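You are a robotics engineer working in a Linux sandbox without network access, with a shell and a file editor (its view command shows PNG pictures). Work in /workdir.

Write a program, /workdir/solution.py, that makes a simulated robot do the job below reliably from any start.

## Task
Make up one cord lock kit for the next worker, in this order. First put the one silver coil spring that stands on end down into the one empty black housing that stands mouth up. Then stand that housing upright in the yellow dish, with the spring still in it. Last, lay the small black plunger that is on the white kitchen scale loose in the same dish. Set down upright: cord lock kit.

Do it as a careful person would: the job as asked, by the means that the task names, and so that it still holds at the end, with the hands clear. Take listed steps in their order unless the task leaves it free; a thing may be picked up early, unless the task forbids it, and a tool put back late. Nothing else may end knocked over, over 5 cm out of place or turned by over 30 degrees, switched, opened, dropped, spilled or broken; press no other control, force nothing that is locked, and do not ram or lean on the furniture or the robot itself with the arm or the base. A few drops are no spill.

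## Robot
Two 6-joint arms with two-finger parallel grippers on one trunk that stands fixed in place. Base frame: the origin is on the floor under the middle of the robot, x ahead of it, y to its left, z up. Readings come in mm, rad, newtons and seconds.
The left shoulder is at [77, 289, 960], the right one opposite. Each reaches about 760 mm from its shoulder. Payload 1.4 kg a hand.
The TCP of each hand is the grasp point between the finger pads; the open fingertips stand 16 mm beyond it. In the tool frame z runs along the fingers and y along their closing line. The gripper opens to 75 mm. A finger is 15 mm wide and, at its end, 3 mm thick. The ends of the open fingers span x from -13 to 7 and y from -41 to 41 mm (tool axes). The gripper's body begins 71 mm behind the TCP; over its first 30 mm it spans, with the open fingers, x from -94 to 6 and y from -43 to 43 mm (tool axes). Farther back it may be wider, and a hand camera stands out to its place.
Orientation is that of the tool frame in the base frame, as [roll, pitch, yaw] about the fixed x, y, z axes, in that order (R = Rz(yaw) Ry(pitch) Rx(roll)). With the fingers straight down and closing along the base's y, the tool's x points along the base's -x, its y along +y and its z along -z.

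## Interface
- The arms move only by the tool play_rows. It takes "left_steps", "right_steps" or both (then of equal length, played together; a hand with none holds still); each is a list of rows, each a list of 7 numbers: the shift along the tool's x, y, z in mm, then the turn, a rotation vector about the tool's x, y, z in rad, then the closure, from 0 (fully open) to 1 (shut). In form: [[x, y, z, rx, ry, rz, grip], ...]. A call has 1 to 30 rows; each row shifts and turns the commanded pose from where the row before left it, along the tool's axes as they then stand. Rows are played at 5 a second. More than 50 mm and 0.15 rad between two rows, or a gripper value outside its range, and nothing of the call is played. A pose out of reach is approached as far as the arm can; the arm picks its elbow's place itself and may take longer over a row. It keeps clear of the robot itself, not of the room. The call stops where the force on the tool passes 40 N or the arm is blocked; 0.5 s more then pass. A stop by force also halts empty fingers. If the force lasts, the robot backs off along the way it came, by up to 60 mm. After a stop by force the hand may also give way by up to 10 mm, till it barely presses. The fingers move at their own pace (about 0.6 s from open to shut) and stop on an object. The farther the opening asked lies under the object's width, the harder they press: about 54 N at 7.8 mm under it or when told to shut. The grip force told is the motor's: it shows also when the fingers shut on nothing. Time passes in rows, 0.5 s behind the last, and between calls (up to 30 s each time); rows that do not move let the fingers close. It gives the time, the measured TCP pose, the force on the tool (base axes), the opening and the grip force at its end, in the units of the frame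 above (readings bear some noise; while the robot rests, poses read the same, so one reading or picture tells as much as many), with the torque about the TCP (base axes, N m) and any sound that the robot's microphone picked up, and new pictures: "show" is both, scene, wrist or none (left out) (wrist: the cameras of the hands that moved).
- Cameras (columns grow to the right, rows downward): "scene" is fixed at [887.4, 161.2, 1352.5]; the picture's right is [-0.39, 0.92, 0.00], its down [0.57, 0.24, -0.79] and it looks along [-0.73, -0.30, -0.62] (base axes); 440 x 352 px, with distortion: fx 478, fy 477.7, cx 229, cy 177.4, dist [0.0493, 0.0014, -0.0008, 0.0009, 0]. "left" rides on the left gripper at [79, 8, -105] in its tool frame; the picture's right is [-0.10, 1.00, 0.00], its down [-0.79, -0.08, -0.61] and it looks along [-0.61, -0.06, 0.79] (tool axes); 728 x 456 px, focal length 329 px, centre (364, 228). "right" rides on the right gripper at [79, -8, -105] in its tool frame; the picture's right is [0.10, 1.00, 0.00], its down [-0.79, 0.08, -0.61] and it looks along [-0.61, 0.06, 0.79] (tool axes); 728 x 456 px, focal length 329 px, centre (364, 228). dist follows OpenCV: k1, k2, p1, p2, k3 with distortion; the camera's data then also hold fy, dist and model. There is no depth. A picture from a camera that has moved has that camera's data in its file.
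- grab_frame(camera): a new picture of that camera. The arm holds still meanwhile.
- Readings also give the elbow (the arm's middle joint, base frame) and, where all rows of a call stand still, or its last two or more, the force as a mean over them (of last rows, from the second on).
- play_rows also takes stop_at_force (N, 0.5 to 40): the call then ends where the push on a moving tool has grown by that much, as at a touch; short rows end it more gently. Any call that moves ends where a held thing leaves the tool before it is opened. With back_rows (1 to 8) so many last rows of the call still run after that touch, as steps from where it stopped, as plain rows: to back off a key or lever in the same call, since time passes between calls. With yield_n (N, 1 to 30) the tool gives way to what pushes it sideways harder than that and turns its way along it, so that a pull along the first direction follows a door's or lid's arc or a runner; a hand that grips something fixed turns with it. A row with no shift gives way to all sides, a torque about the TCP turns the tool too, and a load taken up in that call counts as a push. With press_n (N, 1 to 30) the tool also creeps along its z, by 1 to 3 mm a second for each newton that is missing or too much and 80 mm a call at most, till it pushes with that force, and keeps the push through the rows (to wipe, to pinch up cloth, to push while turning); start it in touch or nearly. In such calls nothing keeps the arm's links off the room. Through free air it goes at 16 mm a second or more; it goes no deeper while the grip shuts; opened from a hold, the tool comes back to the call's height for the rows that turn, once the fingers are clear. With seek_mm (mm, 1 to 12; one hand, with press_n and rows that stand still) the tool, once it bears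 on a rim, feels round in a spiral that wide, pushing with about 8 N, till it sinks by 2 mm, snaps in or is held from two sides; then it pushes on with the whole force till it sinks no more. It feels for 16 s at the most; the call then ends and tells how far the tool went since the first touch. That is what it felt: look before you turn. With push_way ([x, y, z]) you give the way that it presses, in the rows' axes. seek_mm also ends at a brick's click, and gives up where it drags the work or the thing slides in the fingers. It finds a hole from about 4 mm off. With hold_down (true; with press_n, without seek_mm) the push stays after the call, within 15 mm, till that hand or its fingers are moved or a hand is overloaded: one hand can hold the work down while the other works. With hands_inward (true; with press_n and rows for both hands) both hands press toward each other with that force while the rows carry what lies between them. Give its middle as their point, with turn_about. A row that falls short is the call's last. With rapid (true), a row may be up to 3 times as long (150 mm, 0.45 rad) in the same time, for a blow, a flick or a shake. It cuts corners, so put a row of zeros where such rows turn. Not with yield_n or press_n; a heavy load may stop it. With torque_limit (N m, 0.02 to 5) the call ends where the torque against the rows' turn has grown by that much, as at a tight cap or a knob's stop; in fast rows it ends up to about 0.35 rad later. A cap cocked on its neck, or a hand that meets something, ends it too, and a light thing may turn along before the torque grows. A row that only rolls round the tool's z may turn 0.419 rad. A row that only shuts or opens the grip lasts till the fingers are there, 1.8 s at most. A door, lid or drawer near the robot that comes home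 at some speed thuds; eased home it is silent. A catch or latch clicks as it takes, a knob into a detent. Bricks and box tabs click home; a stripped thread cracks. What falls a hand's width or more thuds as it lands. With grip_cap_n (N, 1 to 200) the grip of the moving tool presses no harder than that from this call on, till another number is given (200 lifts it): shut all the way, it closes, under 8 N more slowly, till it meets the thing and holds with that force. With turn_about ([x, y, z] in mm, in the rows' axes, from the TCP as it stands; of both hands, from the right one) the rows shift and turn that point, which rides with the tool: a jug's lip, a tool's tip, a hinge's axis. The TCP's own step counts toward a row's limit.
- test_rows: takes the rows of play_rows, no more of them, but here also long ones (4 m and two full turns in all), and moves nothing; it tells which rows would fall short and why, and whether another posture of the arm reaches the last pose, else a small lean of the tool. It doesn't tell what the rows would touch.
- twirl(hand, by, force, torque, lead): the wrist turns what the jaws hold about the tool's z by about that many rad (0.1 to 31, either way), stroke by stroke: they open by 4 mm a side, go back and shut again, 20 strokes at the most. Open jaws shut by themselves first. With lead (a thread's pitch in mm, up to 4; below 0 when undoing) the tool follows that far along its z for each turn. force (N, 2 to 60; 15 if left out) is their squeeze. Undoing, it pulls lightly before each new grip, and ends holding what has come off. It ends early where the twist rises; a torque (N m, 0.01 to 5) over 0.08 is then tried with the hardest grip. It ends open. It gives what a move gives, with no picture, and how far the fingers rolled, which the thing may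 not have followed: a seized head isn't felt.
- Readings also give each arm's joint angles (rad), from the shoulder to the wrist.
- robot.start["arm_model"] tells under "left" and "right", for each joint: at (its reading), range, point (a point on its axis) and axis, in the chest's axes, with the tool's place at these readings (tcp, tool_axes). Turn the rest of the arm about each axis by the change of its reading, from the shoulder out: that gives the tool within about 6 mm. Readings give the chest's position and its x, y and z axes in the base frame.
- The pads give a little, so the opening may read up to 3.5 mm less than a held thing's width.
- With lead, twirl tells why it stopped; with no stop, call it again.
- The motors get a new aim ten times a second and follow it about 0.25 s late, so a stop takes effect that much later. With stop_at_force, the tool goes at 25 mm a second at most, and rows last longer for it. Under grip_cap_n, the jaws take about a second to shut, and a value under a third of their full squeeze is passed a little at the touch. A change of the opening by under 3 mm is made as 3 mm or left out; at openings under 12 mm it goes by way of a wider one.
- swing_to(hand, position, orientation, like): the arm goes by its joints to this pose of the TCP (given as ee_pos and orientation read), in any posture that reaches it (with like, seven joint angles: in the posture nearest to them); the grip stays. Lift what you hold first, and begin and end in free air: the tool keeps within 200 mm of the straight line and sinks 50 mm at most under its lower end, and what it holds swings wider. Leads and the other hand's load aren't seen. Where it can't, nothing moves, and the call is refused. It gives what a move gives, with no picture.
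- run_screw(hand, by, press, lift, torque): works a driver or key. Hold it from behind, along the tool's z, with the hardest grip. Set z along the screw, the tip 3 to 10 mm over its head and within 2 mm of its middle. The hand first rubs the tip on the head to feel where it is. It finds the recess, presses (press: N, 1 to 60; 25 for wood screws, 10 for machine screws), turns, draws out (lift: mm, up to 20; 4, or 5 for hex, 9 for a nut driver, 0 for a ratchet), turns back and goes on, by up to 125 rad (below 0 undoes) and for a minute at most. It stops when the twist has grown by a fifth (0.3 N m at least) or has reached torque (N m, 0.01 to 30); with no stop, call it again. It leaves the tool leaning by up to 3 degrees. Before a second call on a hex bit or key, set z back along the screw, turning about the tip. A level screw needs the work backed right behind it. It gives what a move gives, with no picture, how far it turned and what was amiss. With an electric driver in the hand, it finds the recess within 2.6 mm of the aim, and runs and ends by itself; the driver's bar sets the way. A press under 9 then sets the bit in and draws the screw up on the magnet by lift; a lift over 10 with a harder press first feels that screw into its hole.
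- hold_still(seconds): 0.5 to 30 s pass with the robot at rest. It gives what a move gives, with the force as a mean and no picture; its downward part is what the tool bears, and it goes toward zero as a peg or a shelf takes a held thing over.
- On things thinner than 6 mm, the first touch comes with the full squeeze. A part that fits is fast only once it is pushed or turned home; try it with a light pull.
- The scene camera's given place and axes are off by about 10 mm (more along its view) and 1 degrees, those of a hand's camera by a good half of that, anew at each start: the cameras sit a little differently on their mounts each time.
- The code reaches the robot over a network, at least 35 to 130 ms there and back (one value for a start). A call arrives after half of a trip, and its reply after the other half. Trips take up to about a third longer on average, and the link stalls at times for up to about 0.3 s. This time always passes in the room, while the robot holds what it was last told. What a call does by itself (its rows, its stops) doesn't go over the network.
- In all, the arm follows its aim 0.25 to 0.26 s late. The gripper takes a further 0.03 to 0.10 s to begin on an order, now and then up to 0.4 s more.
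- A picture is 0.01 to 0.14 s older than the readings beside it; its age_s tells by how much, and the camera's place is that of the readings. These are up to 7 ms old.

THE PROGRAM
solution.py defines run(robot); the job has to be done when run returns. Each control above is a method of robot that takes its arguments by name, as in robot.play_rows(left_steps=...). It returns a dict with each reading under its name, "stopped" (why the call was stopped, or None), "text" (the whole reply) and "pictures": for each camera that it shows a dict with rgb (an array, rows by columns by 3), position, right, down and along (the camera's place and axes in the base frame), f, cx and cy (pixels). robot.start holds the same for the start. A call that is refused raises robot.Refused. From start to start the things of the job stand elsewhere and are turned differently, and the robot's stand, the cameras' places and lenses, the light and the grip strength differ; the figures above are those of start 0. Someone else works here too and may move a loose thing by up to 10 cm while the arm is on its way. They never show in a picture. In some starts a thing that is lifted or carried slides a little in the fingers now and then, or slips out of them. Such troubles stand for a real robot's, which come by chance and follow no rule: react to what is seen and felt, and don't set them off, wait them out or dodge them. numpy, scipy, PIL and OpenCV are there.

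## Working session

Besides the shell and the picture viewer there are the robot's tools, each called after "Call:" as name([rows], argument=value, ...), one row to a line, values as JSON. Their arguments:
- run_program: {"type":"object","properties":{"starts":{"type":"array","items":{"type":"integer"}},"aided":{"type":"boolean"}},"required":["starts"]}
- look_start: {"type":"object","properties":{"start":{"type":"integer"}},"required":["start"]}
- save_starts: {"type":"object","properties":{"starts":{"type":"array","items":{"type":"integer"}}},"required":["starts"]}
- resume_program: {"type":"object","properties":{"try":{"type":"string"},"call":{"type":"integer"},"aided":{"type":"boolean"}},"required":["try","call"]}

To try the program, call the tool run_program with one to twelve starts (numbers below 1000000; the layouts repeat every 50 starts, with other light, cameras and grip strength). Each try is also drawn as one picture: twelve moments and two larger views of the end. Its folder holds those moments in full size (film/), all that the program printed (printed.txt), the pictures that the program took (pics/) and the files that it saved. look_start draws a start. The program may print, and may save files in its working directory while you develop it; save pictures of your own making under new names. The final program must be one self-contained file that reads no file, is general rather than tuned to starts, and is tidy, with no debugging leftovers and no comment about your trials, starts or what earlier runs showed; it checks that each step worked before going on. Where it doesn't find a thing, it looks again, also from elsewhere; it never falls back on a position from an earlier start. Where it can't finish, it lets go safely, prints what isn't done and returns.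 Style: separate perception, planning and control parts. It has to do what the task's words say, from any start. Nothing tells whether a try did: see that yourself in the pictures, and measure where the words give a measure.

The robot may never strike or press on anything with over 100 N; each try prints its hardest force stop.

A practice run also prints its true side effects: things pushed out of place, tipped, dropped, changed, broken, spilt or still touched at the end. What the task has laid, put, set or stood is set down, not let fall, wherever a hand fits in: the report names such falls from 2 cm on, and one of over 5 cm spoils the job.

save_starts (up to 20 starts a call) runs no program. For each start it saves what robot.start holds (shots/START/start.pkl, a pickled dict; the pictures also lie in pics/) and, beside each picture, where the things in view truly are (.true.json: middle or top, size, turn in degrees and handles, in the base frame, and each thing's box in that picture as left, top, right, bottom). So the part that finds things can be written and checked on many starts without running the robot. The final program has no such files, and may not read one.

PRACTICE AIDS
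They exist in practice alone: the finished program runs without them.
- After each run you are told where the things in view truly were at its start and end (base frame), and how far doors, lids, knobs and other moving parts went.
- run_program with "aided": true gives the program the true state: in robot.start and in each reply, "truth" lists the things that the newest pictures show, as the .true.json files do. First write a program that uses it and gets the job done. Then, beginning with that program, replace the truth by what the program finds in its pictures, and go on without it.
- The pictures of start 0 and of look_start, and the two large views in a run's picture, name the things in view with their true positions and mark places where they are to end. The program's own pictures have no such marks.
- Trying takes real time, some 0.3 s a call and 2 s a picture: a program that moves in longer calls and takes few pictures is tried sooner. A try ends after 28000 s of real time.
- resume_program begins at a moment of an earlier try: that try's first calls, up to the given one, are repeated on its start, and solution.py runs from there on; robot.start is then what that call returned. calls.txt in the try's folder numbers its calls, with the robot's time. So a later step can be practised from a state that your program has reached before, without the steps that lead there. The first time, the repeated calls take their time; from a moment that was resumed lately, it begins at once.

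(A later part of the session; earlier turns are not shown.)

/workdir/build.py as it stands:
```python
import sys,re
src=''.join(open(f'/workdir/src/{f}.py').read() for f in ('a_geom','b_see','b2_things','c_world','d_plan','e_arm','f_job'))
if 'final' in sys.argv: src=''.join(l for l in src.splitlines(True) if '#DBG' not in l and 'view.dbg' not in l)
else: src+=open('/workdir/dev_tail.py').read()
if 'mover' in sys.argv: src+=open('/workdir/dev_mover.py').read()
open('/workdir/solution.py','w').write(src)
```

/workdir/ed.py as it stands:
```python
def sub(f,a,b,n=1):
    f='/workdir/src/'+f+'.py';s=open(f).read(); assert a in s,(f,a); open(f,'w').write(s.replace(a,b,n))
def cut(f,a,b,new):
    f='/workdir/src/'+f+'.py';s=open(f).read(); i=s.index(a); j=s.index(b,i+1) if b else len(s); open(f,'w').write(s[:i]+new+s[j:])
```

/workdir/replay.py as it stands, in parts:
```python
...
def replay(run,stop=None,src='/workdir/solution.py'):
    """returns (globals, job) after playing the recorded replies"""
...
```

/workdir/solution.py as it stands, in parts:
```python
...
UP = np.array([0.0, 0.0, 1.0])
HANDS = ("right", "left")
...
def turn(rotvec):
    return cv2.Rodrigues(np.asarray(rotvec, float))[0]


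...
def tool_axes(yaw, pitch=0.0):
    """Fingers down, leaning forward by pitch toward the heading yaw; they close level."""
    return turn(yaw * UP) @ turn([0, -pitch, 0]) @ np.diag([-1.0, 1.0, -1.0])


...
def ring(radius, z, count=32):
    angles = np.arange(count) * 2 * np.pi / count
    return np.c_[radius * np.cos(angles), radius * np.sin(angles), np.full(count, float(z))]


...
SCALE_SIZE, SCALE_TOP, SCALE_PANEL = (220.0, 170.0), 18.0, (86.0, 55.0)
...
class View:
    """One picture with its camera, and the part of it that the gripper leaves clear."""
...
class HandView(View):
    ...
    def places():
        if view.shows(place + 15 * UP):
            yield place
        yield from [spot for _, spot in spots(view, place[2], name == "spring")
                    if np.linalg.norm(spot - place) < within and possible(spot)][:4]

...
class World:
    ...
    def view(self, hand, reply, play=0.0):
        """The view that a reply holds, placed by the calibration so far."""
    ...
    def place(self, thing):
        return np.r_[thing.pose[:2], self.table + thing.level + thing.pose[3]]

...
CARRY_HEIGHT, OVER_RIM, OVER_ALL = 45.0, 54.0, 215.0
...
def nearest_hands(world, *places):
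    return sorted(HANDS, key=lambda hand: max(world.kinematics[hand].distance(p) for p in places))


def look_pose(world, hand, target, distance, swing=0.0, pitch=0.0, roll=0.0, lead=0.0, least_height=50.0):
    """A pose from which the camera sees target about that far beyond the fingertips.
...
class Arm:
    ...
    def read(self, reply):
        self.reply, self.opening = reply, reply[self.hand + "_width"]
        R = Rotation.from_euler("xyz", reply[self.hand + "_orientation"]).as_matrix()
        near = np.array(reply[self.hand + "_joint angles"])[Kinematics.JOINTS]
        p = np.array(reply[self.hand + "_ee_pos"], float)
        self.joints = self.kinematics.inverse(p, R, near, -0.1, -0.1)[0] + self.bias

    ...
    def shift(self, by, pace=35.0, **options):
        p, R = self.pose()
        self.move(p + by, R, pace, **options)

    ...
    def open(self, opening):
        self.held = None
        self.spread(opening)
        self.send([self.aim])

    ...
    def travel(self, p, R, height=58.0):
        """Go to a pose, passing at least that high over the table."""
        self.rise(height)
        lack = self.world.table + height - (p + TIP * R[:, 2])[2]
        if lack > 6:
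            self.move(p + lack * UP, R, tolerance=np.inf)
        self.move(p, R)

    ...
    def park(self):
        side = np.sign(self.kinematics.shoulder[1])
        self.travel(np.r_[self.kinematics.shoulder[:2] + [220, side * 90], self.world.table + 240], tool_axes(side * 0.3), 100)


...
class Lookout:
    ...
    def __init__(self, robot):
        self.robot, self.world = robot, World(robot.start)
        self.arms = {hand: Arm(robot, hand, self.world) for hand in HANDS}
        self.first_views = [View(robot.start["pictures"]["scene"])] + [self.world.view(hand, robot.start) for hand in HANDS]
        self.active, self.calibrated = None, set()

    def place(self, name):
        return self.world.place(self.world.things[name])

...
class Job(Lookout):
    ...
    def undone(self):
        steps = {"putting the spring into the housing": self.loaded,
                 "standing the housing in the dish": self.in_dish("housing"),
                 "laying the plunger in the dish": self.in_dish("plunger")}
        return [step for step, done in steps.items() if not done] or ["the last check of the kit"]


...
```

Call:
run_program(starts=[363,367,375,357,381,361,354,356])

```text
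start 363: the program ran to its end; ended at 387 s after 183 calls; force stops 0; side effects: none; picture: runs/045_start363/film.png
truly, at the start (base frame, mm): coil spring middle [339.0, -188.0, 758.0], turned -153.0 degrees; housing pocket top [292.0, -156.0, 752.0], turned -152.0 degrees; cord lock housing with spring middle [292.0, -156.0, 762.0], turned -152.0 degrees; yellow dish top [437.0, -185.0, 757.0], turned 13.0 degrees; cord lock plunger middle [357.0, 70.0, 771.0], turned 90.0 degrees; kitchen scale middle [391.0, 100.0, 759.0], turned 90.0 degrees; yellow parts dish middle [437.0, -185.0, 769.0], turned 13.0 degrees; kitchen scale tare button middle [477.0, 155.0, 769.0], slid to -0.0 (shut 0.0, open 2.0); bottle cap middle [591.0, 250.0, 940.0], turned 90.0 degrees; green drinking bottle middle [591.0, 250.0, 849.0], turned 90.0 degrees; hand brush middle [691.0, -190.0, 789.0], turned -180.0 degrees
truly, at the end (base frame, mm): coil spring middle [435.0, -201.0, 768.0], turned -163.0 degrees; housing pocket top [436.0, -201.0, 759.0], turned -163.0 degrees; cord lock housing with spring middle [436.0, -201.0, 769.0], turned -163.0 degrees; yellow dish top [438.0, -185.0, 757.0], turned 13.0 degrees; cord lock plunger middle [449.0, -176.0, 760.0], turned 127.0 degrees; yellow parts dish middle [438.0, -185.0, 769.0], turned 13.0 degrees; bottle cap middle [591.0, 250.0, 940.0], turned 90.0 degrees; green drinking bottle middle [591.0, 250.0, 849.0], turned 90.0 degrees; kitchen scale tare button middle [477.0, 155.0, 769.0], slid to -0.0 (shut 0.0, open 2.0); kitchen scale middle [391.0, 100.0, 759.0], turned 90.0 degrees; cord lock housing middle [638.0, 414.0, 756.0], turned -10.0 degrees; cord lock housing middle [657.0, 397.0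, 756.0], turned -119.0 degrees
truly, parts that move: kitchen scale tare button slides from 0 (shut) to 2 (open) mm: -0 at the start, -0 to -0 on the way, -0 at the end

start 367: the program ran to its end; ended at 658 s after 309 calls; force stops 0; side effects: none; picture: runs/045_start367/film.png
truly, at the start (base frame, mm): coil spring middle [429.0, -93.0, 758.0], turned -10.0 degrees; housing pocket top [431.0, -64.0, 752.0], turned 102.0 degrees; cord lock housing with spring middle [431.0, -64.0, 762.0], turned 102.0 degrees; yellow dish top [727.0, 67.0, 757.0], turned 101.0 degrees; cord lock plunger middle [458.0, 170.0, 771.0], turned 90.0 degrees; kitchen scale middle [492.0, 200.0, 759.0], turned 90.0 degrees; kitchen scale tare button middle [578.0, 255.0, 769.0], slid to -0.0 (shut 0.0, open 2.0); bottle cap middle [692.0, 350.0, 940.0], turned 90.0 degrees; green drinking bottle middle [692.0, 350.0, 849.0], turned 90.0 degrees; hand brush middle [792.0, -90.0, 789.0], turned 180.0 degrees; yellow parts dish middle [727.0, 67.0, 769.0], turned 101.0 degrees
truly, at the end (base frame, mm): housing pocket top [676.0, 77.0, 759.0], turned -19.0 degrees; cord lock housing with spring middle [676.0, 77.0, 769.0], turned -19.0 degrees; yellow dish top [691.0, 87.0, 757.0], turned 107.0 degrees; cord lock plunger middle [688.0, 106.0, 760.0], turned 70.0 degrees; kitchen scale middle [492.0, 200.0, 759.0], turned 90.0 degrees; kitchen scale tare button middle [578.0, 255.0, 769.0], slid to -0.0 (shut 0.0, open 2.0); green drinking bottle middle [692.0, 350.0, 849.0], turned 90.0 degrees
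truly, parts that move: kitchen scale tare button slides from 0 (shut) to 2 (open) mm: -0 at the start, -0 to -0 on the way, -0 at the end

start 375: the program ran to its end; ended at 456 s after 216 calls; force stops 0; side effects: none; picture: runs/045_start375/film.png
truly, at the start (base frame, mm): coil spring middle [348.0, -3.0, 758.0], turned -17.0 degrees; housing pocket top [404.0, -121.0, 752.0], turned -4.0 degrees; cord lock housing with spring middle [404.0, -121.0, 762.0], turned -4.0 degrees; yellow dish top [520.0, -62.0, 757.0], turned -10.0 degrees; cord lock plunger middle [366.0, 76.0, 771.0], turned 90.0 degrees; kitchen scale middle [400.0, 106.0, 759.0], turned 90.0 degrees; kitchen scale tare button middle [486.0, 161.0, 769.0], slid to -0.0 (shut 0.0, open 2.0); yellow parts dish middle [520.0, -62.0, 769.0], turned -10.0 degrees; bottle cap middle [600.0, 256.0, 940.0], turned 90.0 degrees; green drinking bottle middle [600.0, 256.0, 849.0], turned 90.0 degrees; hand brush middle [700.0, -184.0, 789.0], turned 180.0 degrees
truly, at the end (base frame, mm): coil spring middle [521.0, -77.0, 768.0], turned -36.0 degrees; housing pocket top [521.0, -77.0, 759.0], turned 28.0 degrees; cord lock housing with spring middle [521.0, -77.0, 769.0], turned 28.0 degrees; yellow dish top [520.0, -62.0, 757.0], turned -10.0 degrees; cord lock plunger middle [501.0, -51.0, 760.0], turned 97.0 degrees; bottle cap middle [600.0, 256.0, 940.0], turned 90.0 degrees; green drinking bottle middle [600.0, 256.0, 849.0], turned 90.0 degrees; kitchen scale tare button middle [486.0, 161.0, 769.0], slid to -0.0 (shut 0.0, open 2.0); kitchen scale middle [400.0, 106.0, 759.0], turned 90.0 degrees
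truly, parts that move: kitchen scale tare button slides from 0 (shut) to 2 (open) mm: -0 at the start, -0 to -0 on the way, -0 at the end

start 357: the program ran to its end; ended at 500 s after 234 calls; force stops 0; side effects: none; picture: runs/045_start357/film.png
truly, at the start (base frame, mm): coil spring middle [420.0, -108.0, 758.0], turned -110.0 degrees; housing pocket top [366.0, -59.0, 752.0], turned -128.0 degrees; cord lock housing with spring middle [366.0, -59.0, 762.0], turned -128.0 degrees; yellow dish top [667.0, 24.0, 757.0], turned -68.0 degrees; cord lock plunger middle [416.0, 170.0, 771.0], turned 90.0 degrees; kitchen scale middle [450.0, 200.0, 759.0], turned 90.0 degrees; kitchen scale tare button middle [536.0, 255.0, 769.0], slid to -0.0 (shut 0.0, open 2.0); hand brush middle [750.0, -90.0, 789.0], turned 180.0 degrees; yellow parts dish middle [667.0, 24.0, 769.0], turned -68.0 degrees; bottle cap middle [650.0, 350.0, 940.0], turned 90.0 degrees; green drinking bottle middle [650.0, 350.0, 849.0], turned 90.0 degrees
truly, at the end (base frame, mm): housing pocket top [648.0, 18.0, 759.0], turned 155.0 degrees; cord lock housing with spring middle [648.0, 18.0, 769.0], turned 155.0 degrees; yellow dish top [667.0, 24.0, 757.0], turned -68.0 degrees; cord lock plunger middle [677.0, 42.0, 760.0], turned 44.0 degrees; kitchen scale middle [450.0, 200.0, 759.0], turned 90.0 degrees; kitchen scale tare button middle [536.0, 255.0, 769.0], slid to -0.0 (shut 0.0, open 2.0); bottle cap middle [650.0, 350.0, 940.0], turned 90.0 degrees
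truly, parts that move: kitchen scale tare button slides from 0 (shut) to 2 (open) mm: -0 at the start, -0 to -0 on the way, -0 at the end

start 381: the program ran to its end; ended at 545 s after 248 calls; force stops 0; side effects: none; picture: runs/045_start381/film.png
truly, at the start (base frame, mm): coil spring middle [389.0, -215.0, 758.0], turned 74.0 degrees; housing pocket top [386.0, -161.0, 752.0], turned -81.0 degrees; cord lock housing with spring middle [386.0, -161.0, 762.0], turned -81.0 degrees; yellow dish top [658.0, 4.0, 757.0], turned -78.0 degrees; cord lock plunger middle [429.0, 70.0, 771.0], turned 90.0 degrees; kitchen scale middle [463.0, 100.0, 759.0], turned 90.0 degrees; kitchen scale tare button middle [549.0, 155.0, 769.0], slid to -0.0 (shut 0.0, open 2.0); yellow parts dish middle [658.0, 4.0, 769.0], turned -78.0 degrees; bottle cap middle [663.0, 250.0, 940.0], turned 90.0 degrees
truly, at the end (base frame, mm): housing pocket top [652.0, -12.0, 759.0], turned -152.0 degrees; cord lock housing with spring middle [652.0, -12.0, 769.0], turned -152.0 degrees; yellow dish top [658.0, 4.0, 757.0], turned -78.0 degrees; cord lock plunger middle [633.0, 19.0, 760.0], turned 63.0 degrees; bottle cap middle [663.0, 250.0, 940.0], turned 90.0 degrees; kitchen scale middle [463.0, 100.0, 759.0], turned 90.0 degrees; kitchen scale tare button middle [549.0, 155.0, 769.0], slid to -0.0 (shut 0.0, open 2.0)
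truly, parts that move: kitchen scale tare button slides from 0 (shut) to 2 (open) mm: -0 at the start, -0 to -0 on the way, -0 at the end; cord lock button slides from 0 (shut) to 4 (open) mm: -0 at the start, -0 to -0 on the way, -0 at the end

start 361: the program ran to its end; ended at 424 s after 206 calls; force stops 0; side effects: none; picture: runs/045_start361/film.png
truly, at the start (base frame, mm): coil spring middle [344.0, -36.0, 758.0], turned 19.0 degrees; housing pocket top [510.0, 30.0, 752.0], turned 90.0 degrees; cord lock housing with spring middle [510.0, 30.0, 762.0], turned 90.0 degrees; yellow dish top [607.0, 25.0, 757.0], turned -158.0 degrees; cord lock plunger middle [496.0, 170.0, 771.0], turned 90.0 degrees; kitchen scale middle [530.0, 200.0, 759.0], turned 90.0 degrees; yellow parts dish middle [607.0, 25.0, 769.0], turned -158.0 degrees; kitchen scale tare button middle [616.0, 255.0, 769.0], slid to -0.0 (shut 0.0, open 2.0)
truly, at the end (base frame, mm): housing pocket top [594.0, 17.0, 759.0], turned 153.0 degrees; cord lock housing with spring middle [594.0, 17.0, 769.0], turned 153.0 degrees; yellow dish top [607.0, 25.0, 757.0], turned -158.0 degrees; cord lock plunger middle [603.0, 45.0, 760.0], turned 58.0 degrees; kitchen scale middle [530.0, 200.0, 759.0], turned 90.0 degrees; kitchen scale tare button middle [616.0, 255.0, 769.0], slid to -0.0 (shut 0.0, open 2.0)
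truly, parts that move: kitchen scale tare button slides from 0 (shut) to 2 (open) mm: -0 at the start, -0 to -0 on the way, -0 at the end

start 354: the program ran to its end; ended at 501 s after 239 calls; force stops 0; side effects: none; picture: runs/045_start354/film.png
truly, at the start (base frame, mm): coil spring middle [298.0, -83.0, 758.0], turned 163.0 degrees; housing pocket top [370.0, -25.0, 752.0], turned -58.0 degrees; cord lock housing with spring middle [370.0, -25.0, 762.0], turned -58.0 degrees; yellow dish top [606.0, 93.0, 757.0], turned -145.0 degrees; cord lock plunger middle [366.0, 175.0, 771.0], turned 90.0 degrees; kitchen scale middle [400.0, 205.0, 759.0], turned 90.0 degrees; kitchen scale tare button middle [486.0, 260.0, 769.0], slid to -0.0 (shut 0.0, open 2.0); bottle cap middle [600.0, 355.0, 940.0], turned 90.0 degrees; green drinking bottle middle [600.0, 355.0, 849.0], turned 90.0 degrees; yellow parts dish middle [606.0, 93.0, 769.0], turned -145.0 degrees; hand brush middle [700.0, -85.0, 789.0], turned 180.0 degrees
truly, at the end (base frame, mm): housing pocket top [588.0, 85.0, 759.0], turned 159.0 degrees; cord lock housing with spring middle [588.0, 85.0, 769.0], turned 159.0 degrees; yellow dish top [606.0, 93.0, 757.0], turned -145.0 degrees; cord lock plunger middle [603.0, 116.0, 760.0], turned 48.0 degrees; kitchen scale middle [400.0, 205.0, 759.0], turned 90.0 degrees; bottle cap middle [600.0, 355.0, 940.0], turned 90.0 degrees; green drinking bottle middle [600.0, 355.0, 849.0], turned 90.0 degrees
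truly, parts that move: kitchen scale tare button slides from 0 (shut) to 2 (open) mm: -0 at the start, -0 to -0 on the way, -0 at the end

start 356: the program ran to its end; ended at 454 s after 212 calls; force stops 0; side effects: none; picture: runs/045_start356/film.png
truly, at the start (base frame, mm): coil spring middle [438.0, -34.0, 758.0], turned 93.0 degrees; housing pocket top [370.0, -138.0, 752.0], turned 154.0 degrees; cord lock housing with spring middle [370.0, -138.0, 762.0], turned 154.0 degrees; yellow dish top [644.0, -17.0, 757.0], turned 128.0 degrees; cord lock plunger middle [384.0, 120.0, 771.0], turned 90.0 degrees; kitchen scale middle [418.0, 150.0, 759.0], turned 90.0 degrees; kitchen scale tare button middle [504.0, 205.0, 769.0], slid to -0.0 (shut 0.0, open 2.0); bottle cap middle [618.0, 300.0, 940.0], turned 90.0 degrees; green drinking bottle middle [618.0, 300.0, 849.0], turned 90.0 degrees; yellow parts dish middle [644.0, -17.0, 769.0], turned 128.0 degrees; hand brush middle [718.0, -140.0, 789.0], turned -180.0 degrees
truly, at the end (base frame, mm): coil spring middle [642.0, -36.0, 768.0], turned 82.0 degrees; housing pocket top [643.0, -36.0, 759.0], turned -154.0 degrees; cord lock housing with spring middle [643.0, -36.0, 769.0], turned -154.0 degrees; yellow dish top [644.0, -17.0, 757.0], turned 128.0 degrees; cord lock plunger middle [630.0, -7.0, 760.0], turned 115.0 degrees; bottle cap middle [618.0, 300.0, 940.0], turned 90.0 degrees; kitchen scale middle [418.0, 150.0, 759.0], turned 90.0 degrees; kitchen scale tare button middle [504.0, 205.0, 769.0], slid to -0.0 (shut 0.0, open 2.0); green drinking bottle middle [618.0, 300.0, 849.0], turned 90.0 degrees
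truly, parts that move: kitchen scale tare button slides from 0 (shut) to 2 (open) mm: -0 at the start, -0 to -0 on the way, -0 at the end
```

```bash
cd /workdir; cat ins.sh; ./ins.sh 045; for r in runs/045_*; do echo $r $(awk '/PINCH/{p=1} p&&/see housing/{print $NF}' $r/dbg.txt | head -22 | tr '\n' ' '); done; grep -c "NOT FOUND" runs/045_*/dbg.txt
```

```text
#!/bin/bash
for d in runs/$1_*; do echo "== $d $(grep -E 'SPRING' $d/dbg.txt | head -1) $(grep -E 'PINCH' $d/dbg.txt | awk '{printf " pinch %s",$3}') glint $(grep glint $d/dbg.txt | awk '{printf " %s",$NF}' | awk '{for(i=NF-3;i<=NF;i++)printf " %s",$i}')"; grep -E "\] (sink|aim)" $d/dbg.txt | sed -E 's/ +/ /g' | awk '/aim/{last=$0} /sink/{ if(last!="")printf("\n%s ::",last); last=""; printf(" %s%s:%.1f/%.1f",$3,substr($4,1,1),$5,$6)} END{print ""}' | grep -v '^$'; done 2>/dev/null | cut -c1-260
== runs/045_start354 [62] SPRING right [0.0 1.2]  pinch 0.00 glint  3.65 1.91 4.53 4.21
[104] aim [0.5 0.1 7.0] :: 4.50F:-0.2/4.8
== runs/045_start356 [62] SPRING right [ 0.0 -0.1]  pinch 0.00 glint  1.03 2.27 1.72 1.82
[98] aim [-0.2 0.1 6.9] :: 4.50F:-0.8/5.0 5.80T:-1.1/6.8 5.80T:-1.4/6.7 5.80T:1.4/6.2 5.80T:-0.9/6.6
== runs/045_start357 [57] SPRING right [0.0 0.5]  pinch 0.00 glint  3.40 0.77 1.23 4.25
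[95] aim [ 0.5 -0.1 6.6] :: 4.50F:-0.5/3.5 5.80T:-0.3/5.9
== runs/045_start361 [66] SPRING left [ 0.0 -0.3]  pinch 0.00 glint  2.81 0.99 1.80 2.73
[102] aim [0.0 0.1 7.0] :: 4.50F:-0.4/3.3 5.80T:-1.9/7.9 5.80T:0.1/6.5
== runs/045_start363 [29] SPRING right [ 0.0 -5.8]  pinch 0.00 glint  3.22 3.61 2.49 2.03
[69] aim [ 0.6 -0.2 5.3] :: 4.50F:-1.3/5.2 5.80T:-0.6/5.9
== runs/045_start367 [59] SPRING right [ 0.0 -0.4]  pinch 0.00 glint  1.25 1.47 4.45 1.81
[101] aim [-0.3 -0.0 7.5] :: 4.50F:0.2/2.5 5.80F:0.2/4.7
== runs/045_start375 [62] SPRING right [0.0 0.8]  pinch 0.00 glint  1.37 2.79 1.73 1.37
[102] aim [1.4 0.1 6.0] :: 4.50F:1.1/2.8 5.80F:0.5/7.4
== runs/045_start381 [62] SPRING right [ 0.0 -0.2]  pinch 0.00 glint  3.13 2.21 2.74 2.73
[106] aim [-0.6 0.2 6.8] :: 4.50F:0.2/4.5
runs/045_start354 1.72 3.08 1.22 2.07 3.38 4.18 3.51 0.50 0.42 0.45 0.52 4.53 3.65 1.91 4.53 4.21
runs/045_start356 1.61 3.15 1.88 1.46 4.04 0.59 0.60 0.69 0.71 0.75 1.61 1.03 2.27 1.72 1.82
runs/045_start357 2.92 1.88 2.92 2.22 2.81 3.78 0.81 0.72 0.91 0.78 0.78 0.83 0.88 3.40 0.77 1.23 4.25
runs/045_start361 3.17 3.25 3.07 3.12 3.00 1.26 0.73 0.75 0.86 1.82 2.81 0.99 1.80 2.73
runs/045_start363 1.82 3.63 2.41 1.71 3.65 2.19 2.30 1.76 2.74 2.52 3.22 3.61 2.49 2.03
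runs/045_start367 1.91 2.16 1.53 2.96 2.04 3.32 3.48 2.49 3.18 2.28 3.11 2.48 0.41 0.53 0.64 0.68 0.74 3.71 1.25 1.47 4.45 1.81
runs/045_start375 3.34 2.47 3.15 2.18 1.95 0.69 0.63 0.47 0.44 0.35 1.07 1.37 2.79 1.73 1.37
runs/045_start381 1.73 2.47 2.48 1.62 2.63 0.64 0.80 0.73 0.93 2.62 3.13 2.21 2.74 2.73
runs/045_start354/dbg.txt:2
runs/045_start356/dbg.txt:1
runs/045_start357/dbg.txt:0
runs/045_start361/dbg.txt:0
runs/045_start363/dbg.txt:0
runs/045_start367/dbg.txt:1
runs/045_start375/dbg.txt:1
runs/045_start381/dbg.txt:0
```

```bash
cd /workdir; python build.py final; wc -l solution.py; python - <<'E'
import ast,re,collections
s=open('solution.py').read(); t=ast.parse(s)
cnt=collections.Counter(re.findall(r'[A-Za-z_]\w*',s))
print('single-use names:',[n for n in {x.name for x in ast.walk(t) if isinstance(x,(ast.FunctionDef,ast.ClassDef))}|{x.id for x in ast.walk(t) if isinstance(x,ast.Name) and isinstance(x.ctx,ast.Store)}|{x.attr for x in ast.walk(t) if isinstance(x,ast.Attribute) and isinstance(x.ctx,ast.Store)} if cnt[n]==1])
for f in ast.walk(t):
    if isinstance(f,ast.FunctionDef):
        st={x.id for x in ast.walk(f) if isinstance(x,ast.Name) and isinstance(x.ctx,ast.Store)}|{a.arg for a in f.args.args}
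        ld={x.id for x in ast.walk(f) if isinstance(x,ast.Name) and isinstance(x.ctx,ast.Load)}
        if st-ld-{'_','self'}: print(f.name,st-ld-{'_','self'})
print(max(map(len,s.splitlines())),[i+1 for i,l in enumerate(s.splitlines()) if len(l)>125])
E
grep -n "dbg\|DBG\|peek\|tru(\|open(\"\|pickle\|#" solution.py; head -12 solution.py
```

```text
1918 solution.py
single-use names: ['run']
128 [771, 921, 1260, 1326, 1598]
115:# ---------------------------------------------------------------- perception: shapes
148:# One finger in the tool frame; y counts outward from its pad.
163:# ---------------------------------------------------------------- perception: pictures
342:# ---------------------------------------------------------------- perception: the things
701:# ---------------------------------------------------------------- perception: calibration
901:# ---------------------------------------------------------------- planning
1145:# ---------------------------------------------------------------- control: one arm
1329:# ---------------------------------------------------------------- control: looking
1520:# ---------------------------------------------------------------- control: the job
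import cv2
import numpy as np
from scipy.ndimage import map_coordinates
from scipy.spatial.transform import Rotation

UP = np.array([0.0, 0.0, 1.0])
HANDS = ("right", "left")
TIP, CAMERA = 16.0, np.array([79.0, 0.0, -105.0])


def unit(v):
    return v / np.linalg.norm(v, axis=-1, keepdims=True)
```

```bash
cd /workdir; python - <<'E'
from ed import *
sub('a_geom','import cv2\n','''"""Make up a cord lock kit: the spring into the housing, the housing into the dish, the plunger beside it.

The arms' readings are too rough for parts this small, so each arm is first calibrated by its
camera against the kitchen scale and its own fingers. Every later picture refines that
calibration together with the things' places. Lengths are in mm and angles in rad.
"""
import cv2
''')
sub('a_geom','''from scipy.spatial.transform import Rotation

''','''from scipy.spatial.transform import Rotation

# ---------------------------------------------------------------- geometry

''')
E
python build.py final; awk 'length>122{print NR": "$0}' solution.py
```

```text
779:         if scale and (np.abs((place[:2] - scale.pose[:2]) @ turn(scale.pose[2] * UP)[:2, :2]) < np.array(SCALE_SIZE) / 2).all():
929:     one = np.vstack([np.c_[6 + (back - 6) * k, thick * j, depths] for k, j in ((0, 0), (0, 1), (0.5, 0.8), (1, 0), (1, 0.5))])
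1102:             for spot in floor + np.vstack([ring(radius, height, count) for radius, count in ((22, 24), (18, 16), (14, 8))]):
1268:             parts = 1 + int(max(np.linalg.norm(shift) / 46, np.linalg.norm(spin) / 0.14, np.abs(aim - self.aim).max() / 0.15))
1334:         self.travel(np.r_[self.kinematics.shoulder[:2] + [220, side * 90], self.world.table + 240], tool_axes(side * 0.3), 100)
1350:         self.first_views = [View(robot.start["pictures"]["scene"])] + [self.world.view(hand, robot.start) for hand in HANDS]
1376:                 pose = look_pose(self.world, hand, np.array([x, y, self.world.table]), 240, lead=0.3, least_height=OVER_ALL)
1606:             arm.shift((grasp.pose(self.place(name))[0][2] - arm.pose()[0][2] - 0.5) * UP, 1, settle=True, joints=arm.IN_PLANE)
1639:         holders = nearest_hands(self.world, place) if name == "plunger" else sorted(HANDS, key=lambda other: other != hand)
```

```bash
cd /workdir; python - <<'E'
from ed import *
sub('c_world','''        if scale and (np.abs((place[:2] - scale.pose[:2]) @ turn(scale.pose[2] * UP)[:2, :2]) < np.array(SCALE_SIZE) / 2).all():
''','''        if scale and (2 * np.abs((place - self.place(scale)) @ turn(scale.pose[2] * UP))[:2] < SCALE_SIZE).all():
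''')
sub('d_plan','''    one = np.vstack([np.c_[6 + (back - 6) * k, thick * j, depths] for k, j in ((0, 0), (0, 1), (0.5, 0.8), (1, 0), (1, 0.5))])
''','''    section = ((0, 0), (0, 1), (0.5, 0.8), (1, 0), (1, 0.5))
    one = np.vstack([np.c_[6 + (back - 6) * k, thick * j, depths] for k, j in section])
''')
sub('d_plan','''floor + np.vstack([ring(radius, height, count) for radius, count in ((22, 24), (18, 16), (14, 8))]):''','''floor + np.vstack([ring(22, height, 24), ring(18, height, 16), ring(14, height, 8)]):''')
sub('e_arm','''            parts = 1 + int(max(np.linalg.norm(shift) / 46, np.linalg.norm(spin) / 0.14, np.abs(aim - self.aim).max() / 0.15))
''','''            widest = np.abs(aim - self.aim).max()
            parts = 1 + int(max(np.linalg.norm(shift) / 46, np.linalg.norm(spin) / 0.14, widest / 0.15))
''')
sub('e_arm','''        side = np.sign(self.kinematics.shoulder[1])
        self.travel(np.r_[self.kinematics.shoulder[:2] + [220, side * 90], self.world.table + 240], tool_axes(side * 0.3), 100)
''','''        x, y, _ = self.kinematics.shoulder
        side = np.sign(y)
        self.travel(np.array([x + 220, y + side * 90, self.world.table + 240]), tool_axes(side * 0.3), 100)
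''')
sub('f_job','''        self.first_views = [View(robot.start["pictures"]["scene"])] + [self.world.view(hand, robot.start) for hand in HANDS]
''','''        self.first_views = [View(robot.start["pictures"]["scene"])]
        self.first_views += [self.world.view(hand, robot.start) for hand in HANDS]
''')
sub('f_job','''        self.active, self.calibrated = None, set()
''','''        self.active, self.calibrated, self.view = None, set(), None
''')
sub('f_job','''                pose = look_pose(self.world, hand, np.array([x, y, self.world.table]), 240, lead=0.3, least_height=OVER_ALL)
''','''                target = np.array([x, y, self.world.table])
                pose = look_pose(self.world, hand, target, 240, lead=0.3, least_height=OVER_ALL)
''')
sub('f_job','''            arm.shift((grasp.pose(self.place(name))[0][2] - arm.pose()[0][2] - 0.5) * UP, 1, settle=True, joints=arm.IN_PLANE)
''','''            height = (arm.pose()[0] - grasp.pose(self.place(name))[0])[2]
            arm.shift(-(height + 0.5) * UP, 1, settle=True, joints=arm.IN_PLANE)
''')
sub('f_job','''        holders = nearest_hands(self.world, place) if name == "plunger" else sorted(HANDS, key=lambda other: other != hand)
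''','''        holders = nearest_hands(self.world, place) if name == "plunger" else sorted(HANDS, key=lambda h: h != hand)
''')
E
grep -n "support(" src/*.py; python build.py; python - <<'E'
from replay import *
import time
G,job=replay('runs/045_start363')
print(len(G['_REC']), job.loaded, job.undone(), G['_LINES'][-3:])
E
python build.py final; python -c "import solution"; md5sum solution.py
```

```text
src/c_world.py:68:    def support(self, place):
src/c_world.py:78:        return self.support(place)[0] != "scale"
src/c_world.py:92:        thing = self.things[name] = Thing(name, place, yaw, 0.0 if name in ("scale", "dish") else self.support(place)[1])
src/d_plan.py:71:        names = names or set(world.things) - {self.name, world.support(foot)[0]}
src/d_plan.py:220:    steps = [step for step in (40, 20) if world.support(place + (step + 25) * way) == world.support(place)]
src/f_job.py:97:            scale = world.support(place)[0] == "scale" and find_scale(view, world.table, world.things["scale"].pose)
src/f_job.py:540:        return name in self.world.things and self.world.support(self.place(name))[0] == "dish"
183 True ['the last check of the kit'] ['[181] see housing [-0.7  1.4  0.0] 16 0.74 glint 2.03', '[182]   mv r 2 False lag [  3.4 -15.7 -13.1  11.8  -0.1   0.2] miss [ 0.4 -0.0 -1.6]', '[183]   mv r 9 False lag [ -1.6 -11.2  -8.3   3.7  -5.9   8.4] miss [-0.1 -0.9  1.4]']
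289725541de23e934f757469db3566e9  solution.py
```

Call:
run_program(starts=[35,36,37,38,39,40,41,42])

```text
start 35: the program ran to its end; ended at 536 s after 241 calls; force stops 0; side effects: none; picture: runs/046_start35/film.png
truly, at the start (base frame, mm): coil spring middle [422.0, -117.0, 758.0], turned -109.0 degrees; housing pocket top [510.0, -20.0, 752.0], turned 90.0 degrees; cord lock housing with spring middle [510.0, -20.0, 762.0], turned 90.0 degrees; yellow dish top [589.0, -116.0, 757.0], turned -105.0 degrees; cord lock plunger middle [496.0, 120.0, 771.0], turned 90.0 degrees; kitchen scale middle [530.0, 150.0, 759.0], turned 90.0 degrees; kitchen scale tare button middle [616.0, 205.0, 769.0], slid to -0.0 (shut 0.0, open 2.0); bottle cap middle [730.0, 300.0, 940.0], turned 90.0 degrees; yellow parts dish middle [589.0, -116.0, 769.0], turned -105.0 degrees; green drinking bottle middle [730.0, 300.0, 849.0], turned 90.0 degrees
truly, at the end (base frame, mm): housing pocket top [588.0, -135.0, 759.0], turned 19.0 degrees; cord lock housing with spring middle [588.0, -135.0, 769.0], turned 19.0 degrees; yellow dish top [589.0, -116.0, 757.0], turned -105.0 degrees; cord lock plunger middle [580.0, -101.0, 760.0], turned 88.0 degrees; kitchen scale middle [530.0, 150.0, 759.0], turned 90.0 degrees; kitchen scale tare button middle [616.0, 205.0, 769.0], slid to -0.0 (shut 0.0, open 2.0)
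truly, parts that move: kitchen scale tare button slides from 0 (shut) to 2 (open) mm: -0 at the start, -0 to -0 on the way, -0 at the end

start 36: the program ran to its end; ended at 462 s after 199 calls; force stops 0; side effects: none; picture: runs/046_start36/film.png
truly, at the start (base frame, mm): coil spring middle [356.0, -44.0, 758.0], turned 67.0 degrees; housing pocket top [389.0, -145.0, 752.0], turned 107.0 degrees; cord lock housing with spring middle [389.0, -145.0, 762.0], turned 107.0 degrees; yellow dish top [584.0, -123.0, 757.0], turned -87.0 degrees; cord lock plunger middle [366.0, 31.0, 771.0], turned 90.0 degrees; kitchen scale middle [400.0, 61.0, 759.0], turned 90.0 degrees; kitchen scale tare button middle [486.0, 116.0, 769.0], slid to -0.0 (shut 0.0, open 2.0); bottle cap middle [600.0, 211.0, 940.0], turned 90.0 degrees; yellow parts dish middle [584.0, -123.0, 769.0], turned -87.0 degrees; green drinking bottle middle [600.0, 211.0, 849.0], turned 90.0 degrees; hand brush middle [700.0, -229.0, 789.0], turned 180.0 degrees
truly, at the end (base frame, mm): coil spring middle [582.0, -140.0, 768.0], turned -7.0 degrees; housing pocket top [583.0, -139.0, 759.0], turned 19.0 degrees; cord lock housing with spring middle [583.0, -139.0, 769.0], turned 19.0 degrees; yellow dish top [584.0, -123.0, 757.0], turned -87.0 degrees; cord lock plunger middle [568.0, -112.0, 760.0], turned 112.0 degrees; bottle cap middle [600.0, 211.0, 940.0], turned 90.0 degrees; green drinking bottle middle [600.0, 211.0, 849.0], turned 90.0 degrees; kitchen scale tare button middle [486.0, 116.0, 769.0], slid to -0.0 (shut 0.0, open 2.0); kitchen scale middle [400.0, 61.0, 759.0], turned 90.0 degrees; cord lock housing middle [615.0, 527.0, 756.0], turned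 79.0 degrees; cord lock plunger middle [606.0, 555.0, 753.0], turned 119.0 degrees; cord lock plunger middle [630.0, 509.0, 753.0], turned 169.0 degrees; cord lock housing middle [640.0, 490.0, 756.0], turned 119.0 degrees; cord lock plunger middle [608.0, 576.0, 755.0], turned 146.0 degrees; cord lock plunger middle [624.0, 551.0, 759.0], turned -11.0 degrees; cord lock plunger middle [624.0, 551.0, 753.0], turned -74.0 degrees
truly, parts that move: kitchen scale tare button slides from 0 (shut) to 2 (open) mm: -0 at the start, -0 to -0 on the way, -0 at the end

start 37: the program ran to its end; ended at 450 s after 198 calls; force stops 0; side effects: none; picture: runs/046_start37/film.png
truly, at the start (base frame, mm): coil spring middle [425.0, -108.0, 758.0], turned -10.0 degrees; housing pocket top [411.0, -38.0, 752.0], turned 10.0 degrees; cord lock housing with spring middle [411.0, -38.0, 762.0], turned 10.0 degrees; yellow dish top [615.0, -40.0, 757.0], turned -80.0 degrees; cord lock plunger middle [412.0, 120.0, 771.0], turned 90.0 degrees; kitchen scale middle [446.0, 150.0, 759.0], turned 90.0 degrees; kitchen scale tare button middle [532.0, 205.0, 769.0], slid to -0.0 (shut 0.0, open 2.0); bottle cap middle [646.0, 300.0, 940.0], turned 90.0 degrees; yellow parts dish middle [615.0, -40.0, 769.0], turned -80.0 degrees; green drinking bottle middle [646.0, 300.0, 849.0], turned 90.0 degrees; hand brush middle [746.0, -140.0, 789.0], turned -180.0 degrees
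truly, at the end (base frame, mm): coil spring middle [615.0, -57.0, 768.0], turned -17.0 degrees; housing pocket top [613.0, -57.0, 759.0], turned 25.0 degrees; cord lock housing with spring middle [613.0, -57.0, 769.0], turned 25.0 degrees; yellow dish top [615.0, -40.0, 757.0], turned -80.0 degrees; cord lock plunger middle [595.0, -35.0, 760.0], turned 95.0 degrees; kitchen scale middle [446.0, 150.0, 759.0], turned 90.0 degrees; bottle cap middle [646.0, 300.0, 940.0], turned 90.0 degrees; kitchen scale tare button middle [532.0, 205.0, 769.0], slid to -0.0 (shut 0.0, open 2.0); green drinking bottle middle [646.0, 300.0, 849.0], turned 90.0 degrees; cord lock housing middle [615.0, 527.0, 756.0], turned 79.0 degrees; cord lock plunger middle [606.0, 556.0, 753.0], turned 119.0 degrees; cord lock plunger middle [630.0, 509.0, 753.0], turned 169.0 degrees; cord lock housing middle [640.0, 490.0, 756.0], turned 119.0 degrees; cord lock plunger middle [608.0, 576.0, 755.0], turned 146.0 degrees; cord lock plunger middle [624.0, 551.0, 759.0], turned -11.0 degrees; cord lock plunger middle [624.0, 551.0, 753.0], turned -74.0 degrees
truly, parts that move: kitchen scale tare button slides from 0 (shut) to 2 (open) mm: -0 at the start, -0 to -0 on the way, -0 at the end

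start 38: the program ran to its end; ended at 574 s after 269 calls; force stops 0; side effects: none; picture: runs/046_start38/film.png
truly, at the start (base frame, mm): coil spring middle [391.0, -185.0, 758.0], turned 54.0 degrees; housing pocket top [302.0, -201.0, 752.0], turned -41.0 degrees; cord lock housing with spring middle [302.0, -201.0, 762.0], turned -41.0 degrees; yellow dish top [609.0, -56.0, 757.0], turned 16.0 degrees; cord lock plunger middle [366.0, 40.0, 771.0], turned 90.0 degrees; kitchen scale middle [400.0, 70.0, 759.0], turned 90.0 degrees; kitchen scale tare button middle [486.0, 125.0, 769.0], slid to -0.0 (shut 0.0, open 2.0); bottle cap middle [600.0, 220.0, 940.0], turned 90.0 degrees; green drinking bottle middle [600.0, 220.0, 849.0], turned 90.0 degrees; yellow parts dish middle [609.0, -56.0, 769.0], turned 16.0 degrees; hand brush middle [700.0, -220.0, 789.0], turned 180.0 degrees
truly, at the end (base frame, mm): coil spring middle [611.0, -71.0, 768.0], turned 68.0 degrees; housing pocket top [610.0, -71.0, 759.0], turned 24.0 degrees; cord lock housing with spring middle [610.0, -71.0, 769.0], turned 24.0 degrees; yellow dish top [609.0, -56.0, 757.0], turned 16.0 degrees; cord lock plunger middle [583.0, -52.0, 760.0], turned 94.0 degrees; bottle cap middle [600.0, 220.0, 940.0], turned 90.0 degrees; green drinking bottle middle [600.0, 220.0, 849.0], turned 90.0 degrees; kitchen scale tare button middle [486.0, 125.0, 769.0], slid to -0.0 (shut 0.0, open 2.0); kitchen scale middle [400.0, 70.0, 759.0], turned 90.0 degrees; cord lock housing middle [665.0, 480.0, 756.0], turned 46.0 degrees
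truly, parts that move: kitchen scale tare button slides from 0 (shut) to 2 (open) mm: -0 at the start, -0 to -0 on the way, -0 at the end

start 39: the program ran to its end; ended at 510 s after 225 calls; force stops 0; side effects: none; picture: runs/046_start39/film.png
truly, at the start (base frame, mm): coil spring middle [330.0, -167.0, 758.0], turned 174.0 degrees; housing pocket top [401.0, -27.0, 752.0], turned 150.0 degrees; cord lock housing with spring middle [401.0, -27.0, 762.0], turned 150.0 degrees; yellow dish top [597.0, -117.0, 757.0], turned -176.0 degrees; cord lock plunger middle [483.0, 70.0, 771.0], turned 90.0 degrees; kitchen scale middle [517.0, 100.0, 759.0], turned 90.0 degrees; kitchen scale tare button middle [603.0, 155.0, 769.0], slid to -0.0 (shut 0.0, open 2.0); yellow parts dish middle [597.0, -117.0, 769.0], turned -176.0 degrees; green drinking bottle middle [717.0, 250.0, 849.0], turned 90.0 degrees
truly, at the end (base frame, mm): housing pocket top [595.0, -135.0, 759.0], turned -162.0 degrees; cord lock housing with spring middle [595.0, -135.0, 769.0], turned -162.0 degrees; yellow dish top [597.0, -117.0, 757.0], turned -176.0 degrees; cord lock plunger middle [580.0, -107.0, 760.0], turned 88.0 degrees; cord lock housing middle [513.0, 673.0, 772.0], turned 177.0 degrees; cord lock housing middle [615.0, 477.0, 756.0], turned 79.0 degrees; cord lock plunger middle [606.0, 505.0, 753.0], turned 119.0 degrees; cord lock housing middle [482.0, 703.0, 772.0], turned 47.0 degrees; cord lock plunger middle [608.0, 526.0, 755.0], turned 146.0 degrees; cord lock housing middle [513.0, 673.0, 760.0], turned 176.0 degrees; cord lock housing middle [482.0, 703.0, 760.0], turned 46.0 degrees; cord lock plunger middle [624.0, 501.0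, 759.0], turned -11.0 degrees; cord lock plunger middle [630.0, 459.0, 753.0], turned 169.0 degrees; cord lock housing middle [640.0, 440.0, 756.0], turned 119.0 degrees; cord lock housing middle [508.0, 701.0, 772.0], turned -158.0 degrees; cord lock plunger middle [627.0, 517.0, 753.0], turned -99.0 degrees
truly, parts that move: kitchen scale tare button slides from 0 (shut) to 2 (open) mm: -0 at the start, -0 to -0 on the way, -0 at the end

start 40: the program ran to its end; ended at 467 s after 204 calls; force stops 0; side effects: none; picture: runs/046_start40/film.png
truly, at the start (base frame, mm): coil spring middle [343.0, -177.0, 758.0], turned -31.0 degrees; housing pocket top [338.0, -131.0, 752.0], turned 141.0 degrees; cord lock housing with spring middle [338.0, -131.0, 762.0], turned 141.0 degrees; yellow dish top [441.0, -95.0, 757.0], turned 155.0 degrees; cord lock plunger middle [387.0, 70.0, 771.0], turned 90.0 degrees; kitchen scale middle [421.0, 100.0, 759.0], turned 90.0 degrees; yellow parts dish middle [441.0, -95.0, 769.0], turned 155.0 degrees; kitchen scale tare button middle [507.0, 155.0, 769.0], slid to -0.0 (shut 0.0, open 2.0); bottle cap middle [621.0, 250.0, 940.0], turned 90.0 degrees; hand brush middle [721.0, -190.0, 789.0], turned 180.0 degrees; green drinking bottle middle [621.0, 250.0, 849.0], turned 90.0 degrees
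truly, at the end (base frame, mm): coil spring middle [444.0, -112.0, 768.0], turned -21.0 degrees; housing pocket top [444.0, -111.0, 759.0], turned -153.0 degrees; cord lock housing with spring middle [444.0, -111.0, 769.0], turned -153.0 degrees; yellow dish top [441.0, -95.0, 757.0], turned 155.0 degrees; cord lock plunger middle [454.0, -82.0, 760.0], turned 138.0 degrees; bottle cap middle [621.0, 250.0, 940.0], turned 90.0 degrees; cord lock housing middle [565.0, 477.0, 756.0], turned 79.0 degrees; cord lock plunger middle [580.0, 459.0, 753.0], turned 169.0 degrees; cord lock housing middle [590.0, 440.0, 756.0], turned 119.0 degrees; kitchen scale tare button middle [507.0, 155.0, 769.0], slid to -0.0 (shut 0.0, open 2.0); kitchen scale middle [421.0, 100.0, 759.0], turned 90.0 degrees; green drinking bottle middle [621.0, 250.0, 849.0], turned 90.0 degrees; cord lock plunger middle [593.0, 471.0, 753.0], turned 29.0 degrees; yellow parts dish middle [441.0, -95.0, 769.0], turned 155.0 degrees; cord lock housing middle [615.0, 430.0, 756.0], turned 46.0 degrees; cord lock housing middle [611.0, 459.0, 756.0], turned -17.0 degrees
truly, parts that move: kitchen scale tare button slides from 0 (shut) to 2 (open) mm: -0 at the start, -0 to -0 on the way, -0 at the end

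start 41: the program ran to its end; ended at 421 s after 190 calls; force stops 0; side effects: none; picture: runs/046_start41/film.png
truly, at the start (base frame, mm): coil spring middle [402.0, -20.0, 758.0], turned 149.0 degrees; housing pocket top [366.0, 50.0, 752.0], turned -120.0 degrees; cord lock housing with spring middle [366.0, 50.0, 762.0], turned -120.0 degrees; yellow dish top [623.0, 60.0, 757.0], turned -3.0 degrees; cord lock plunger middle [366.0, 180.0, 771.0], turned 90.0 degrees; kitchen scale middle [400.0, 210.0, 759.0], turned 90.0 degrees; kitchen scale tare button middle [486.0, 265.0, 769.0], slid to -0.0 (shut 0.0, open 2.0); green drinking bottle middle [600.0, 360.0, 849.0], turned 90.0 degrees; yellow parts dish middle [623.0, 60.0, 769.0], turned -3.0 degrees
truly, at the end (base frame, mm): housing pocket top [609.0, 51.0, 759.0], turned -23.0 degrees; cord lock housing with spring middle [609.0, 51.0, 769.0], turned -23.0 degrees; yellow dish top [623.0, 60.0, 757.0], turned -3.0 degrees; cord lock plunger middle [607.0, 80.0, 760.0], turned 67.0 degrees; kitchen scale middle [400.0, 210.0, 759.0], turned 90.0 degrees; kitchen scale tare button middle [486.0, 265.0, 769.0], slid to -0.0 (shut 0.0, open 2.0); green drinking bottle middle [600.0, 360.0, 849.0], turned 90.0 degrees
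truly, parts that move: kitchen scale tare button slides from 0 (shut) to 2 (open) mm: -0 at the start, -0 to -0 on the way, -0 at the end; cord lock button slides from 0 (shut) to 4 (open) mm: -0 at the start, -0 to -0 on the way, -0 at the end

start 42: the program ran to its end; ended at 406 s after 187 calls; force stops 0; side effects: none; picture: runs/046_start42/film.png
truly, at the start (base frame, mm): coil spring middle [434.0, -75.0, 758.0], turned 122.0 degrees; housing pocket top [393.0, -56.0, 752.0], turned -31.0 degrees; cord lock housing with spring middle [393.0, -56.0, 762.0], turned -31.0 degrees; yellow dish top [566.0, -54.0, 757.0], turned -176.0 degrees; cord lock plunger middle [416.0, 110.0, 771.0], turned 90.0 degrees; kitchen scale middle [450.0, 140.0, 759.0], turned 90.0 degrees; kitchen scale tare button middle [536.0, 195.0, 769.0], slid to -0.0 (shut 0.0, open 2.0); yellow parts dish middle [566.0, -54.0, 769.0], turned -176.0 degrees; bottle cap middle [650.0, 290.0, 940.0], turned 90.0 degrees; green drinking bottle middle [650.0, 290.0, 849.0], turned 90.0 degrees; hand brush middle [750.0, -150.0, 789.0], turned 180.0 degrees
truly, at the end (base frame, mm): coil spring middle [566.0, -72.0, 768.0], turned 119.0 degrees; housing pocket top [565.0, -72.0, 759.0], turned 26.0 degrees; cord lock housing with spring middle [565.0, -72.0, 769.0], turned 26.0 degrees; yellow dish top [566.0, -54.0, 757.0], turned -176.0 degrees; cord lock plunger middle [551.0, -41.0, 760.0], turned 96.0 degrees; kitchen scale middle [450.0, 140.0, 759.0], turned 90.0 degrees; bottle cap middle [650.0, 290.0, 940.0], turned 90.0 degrees; kitchen scale tare button middle [536.0, 195.0, 769.0], slid to -0.0 (shut 0.0, open 2.0); green drinking bottle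 middle [650.0, 290.0, 849.0], turned 90.0 degrees
truly, parts that move: kitchen scale tare button slides from 0 (shut) to 2 (open) mm: -0 at the start, -0 to -0 on the way, -0 at the end
```

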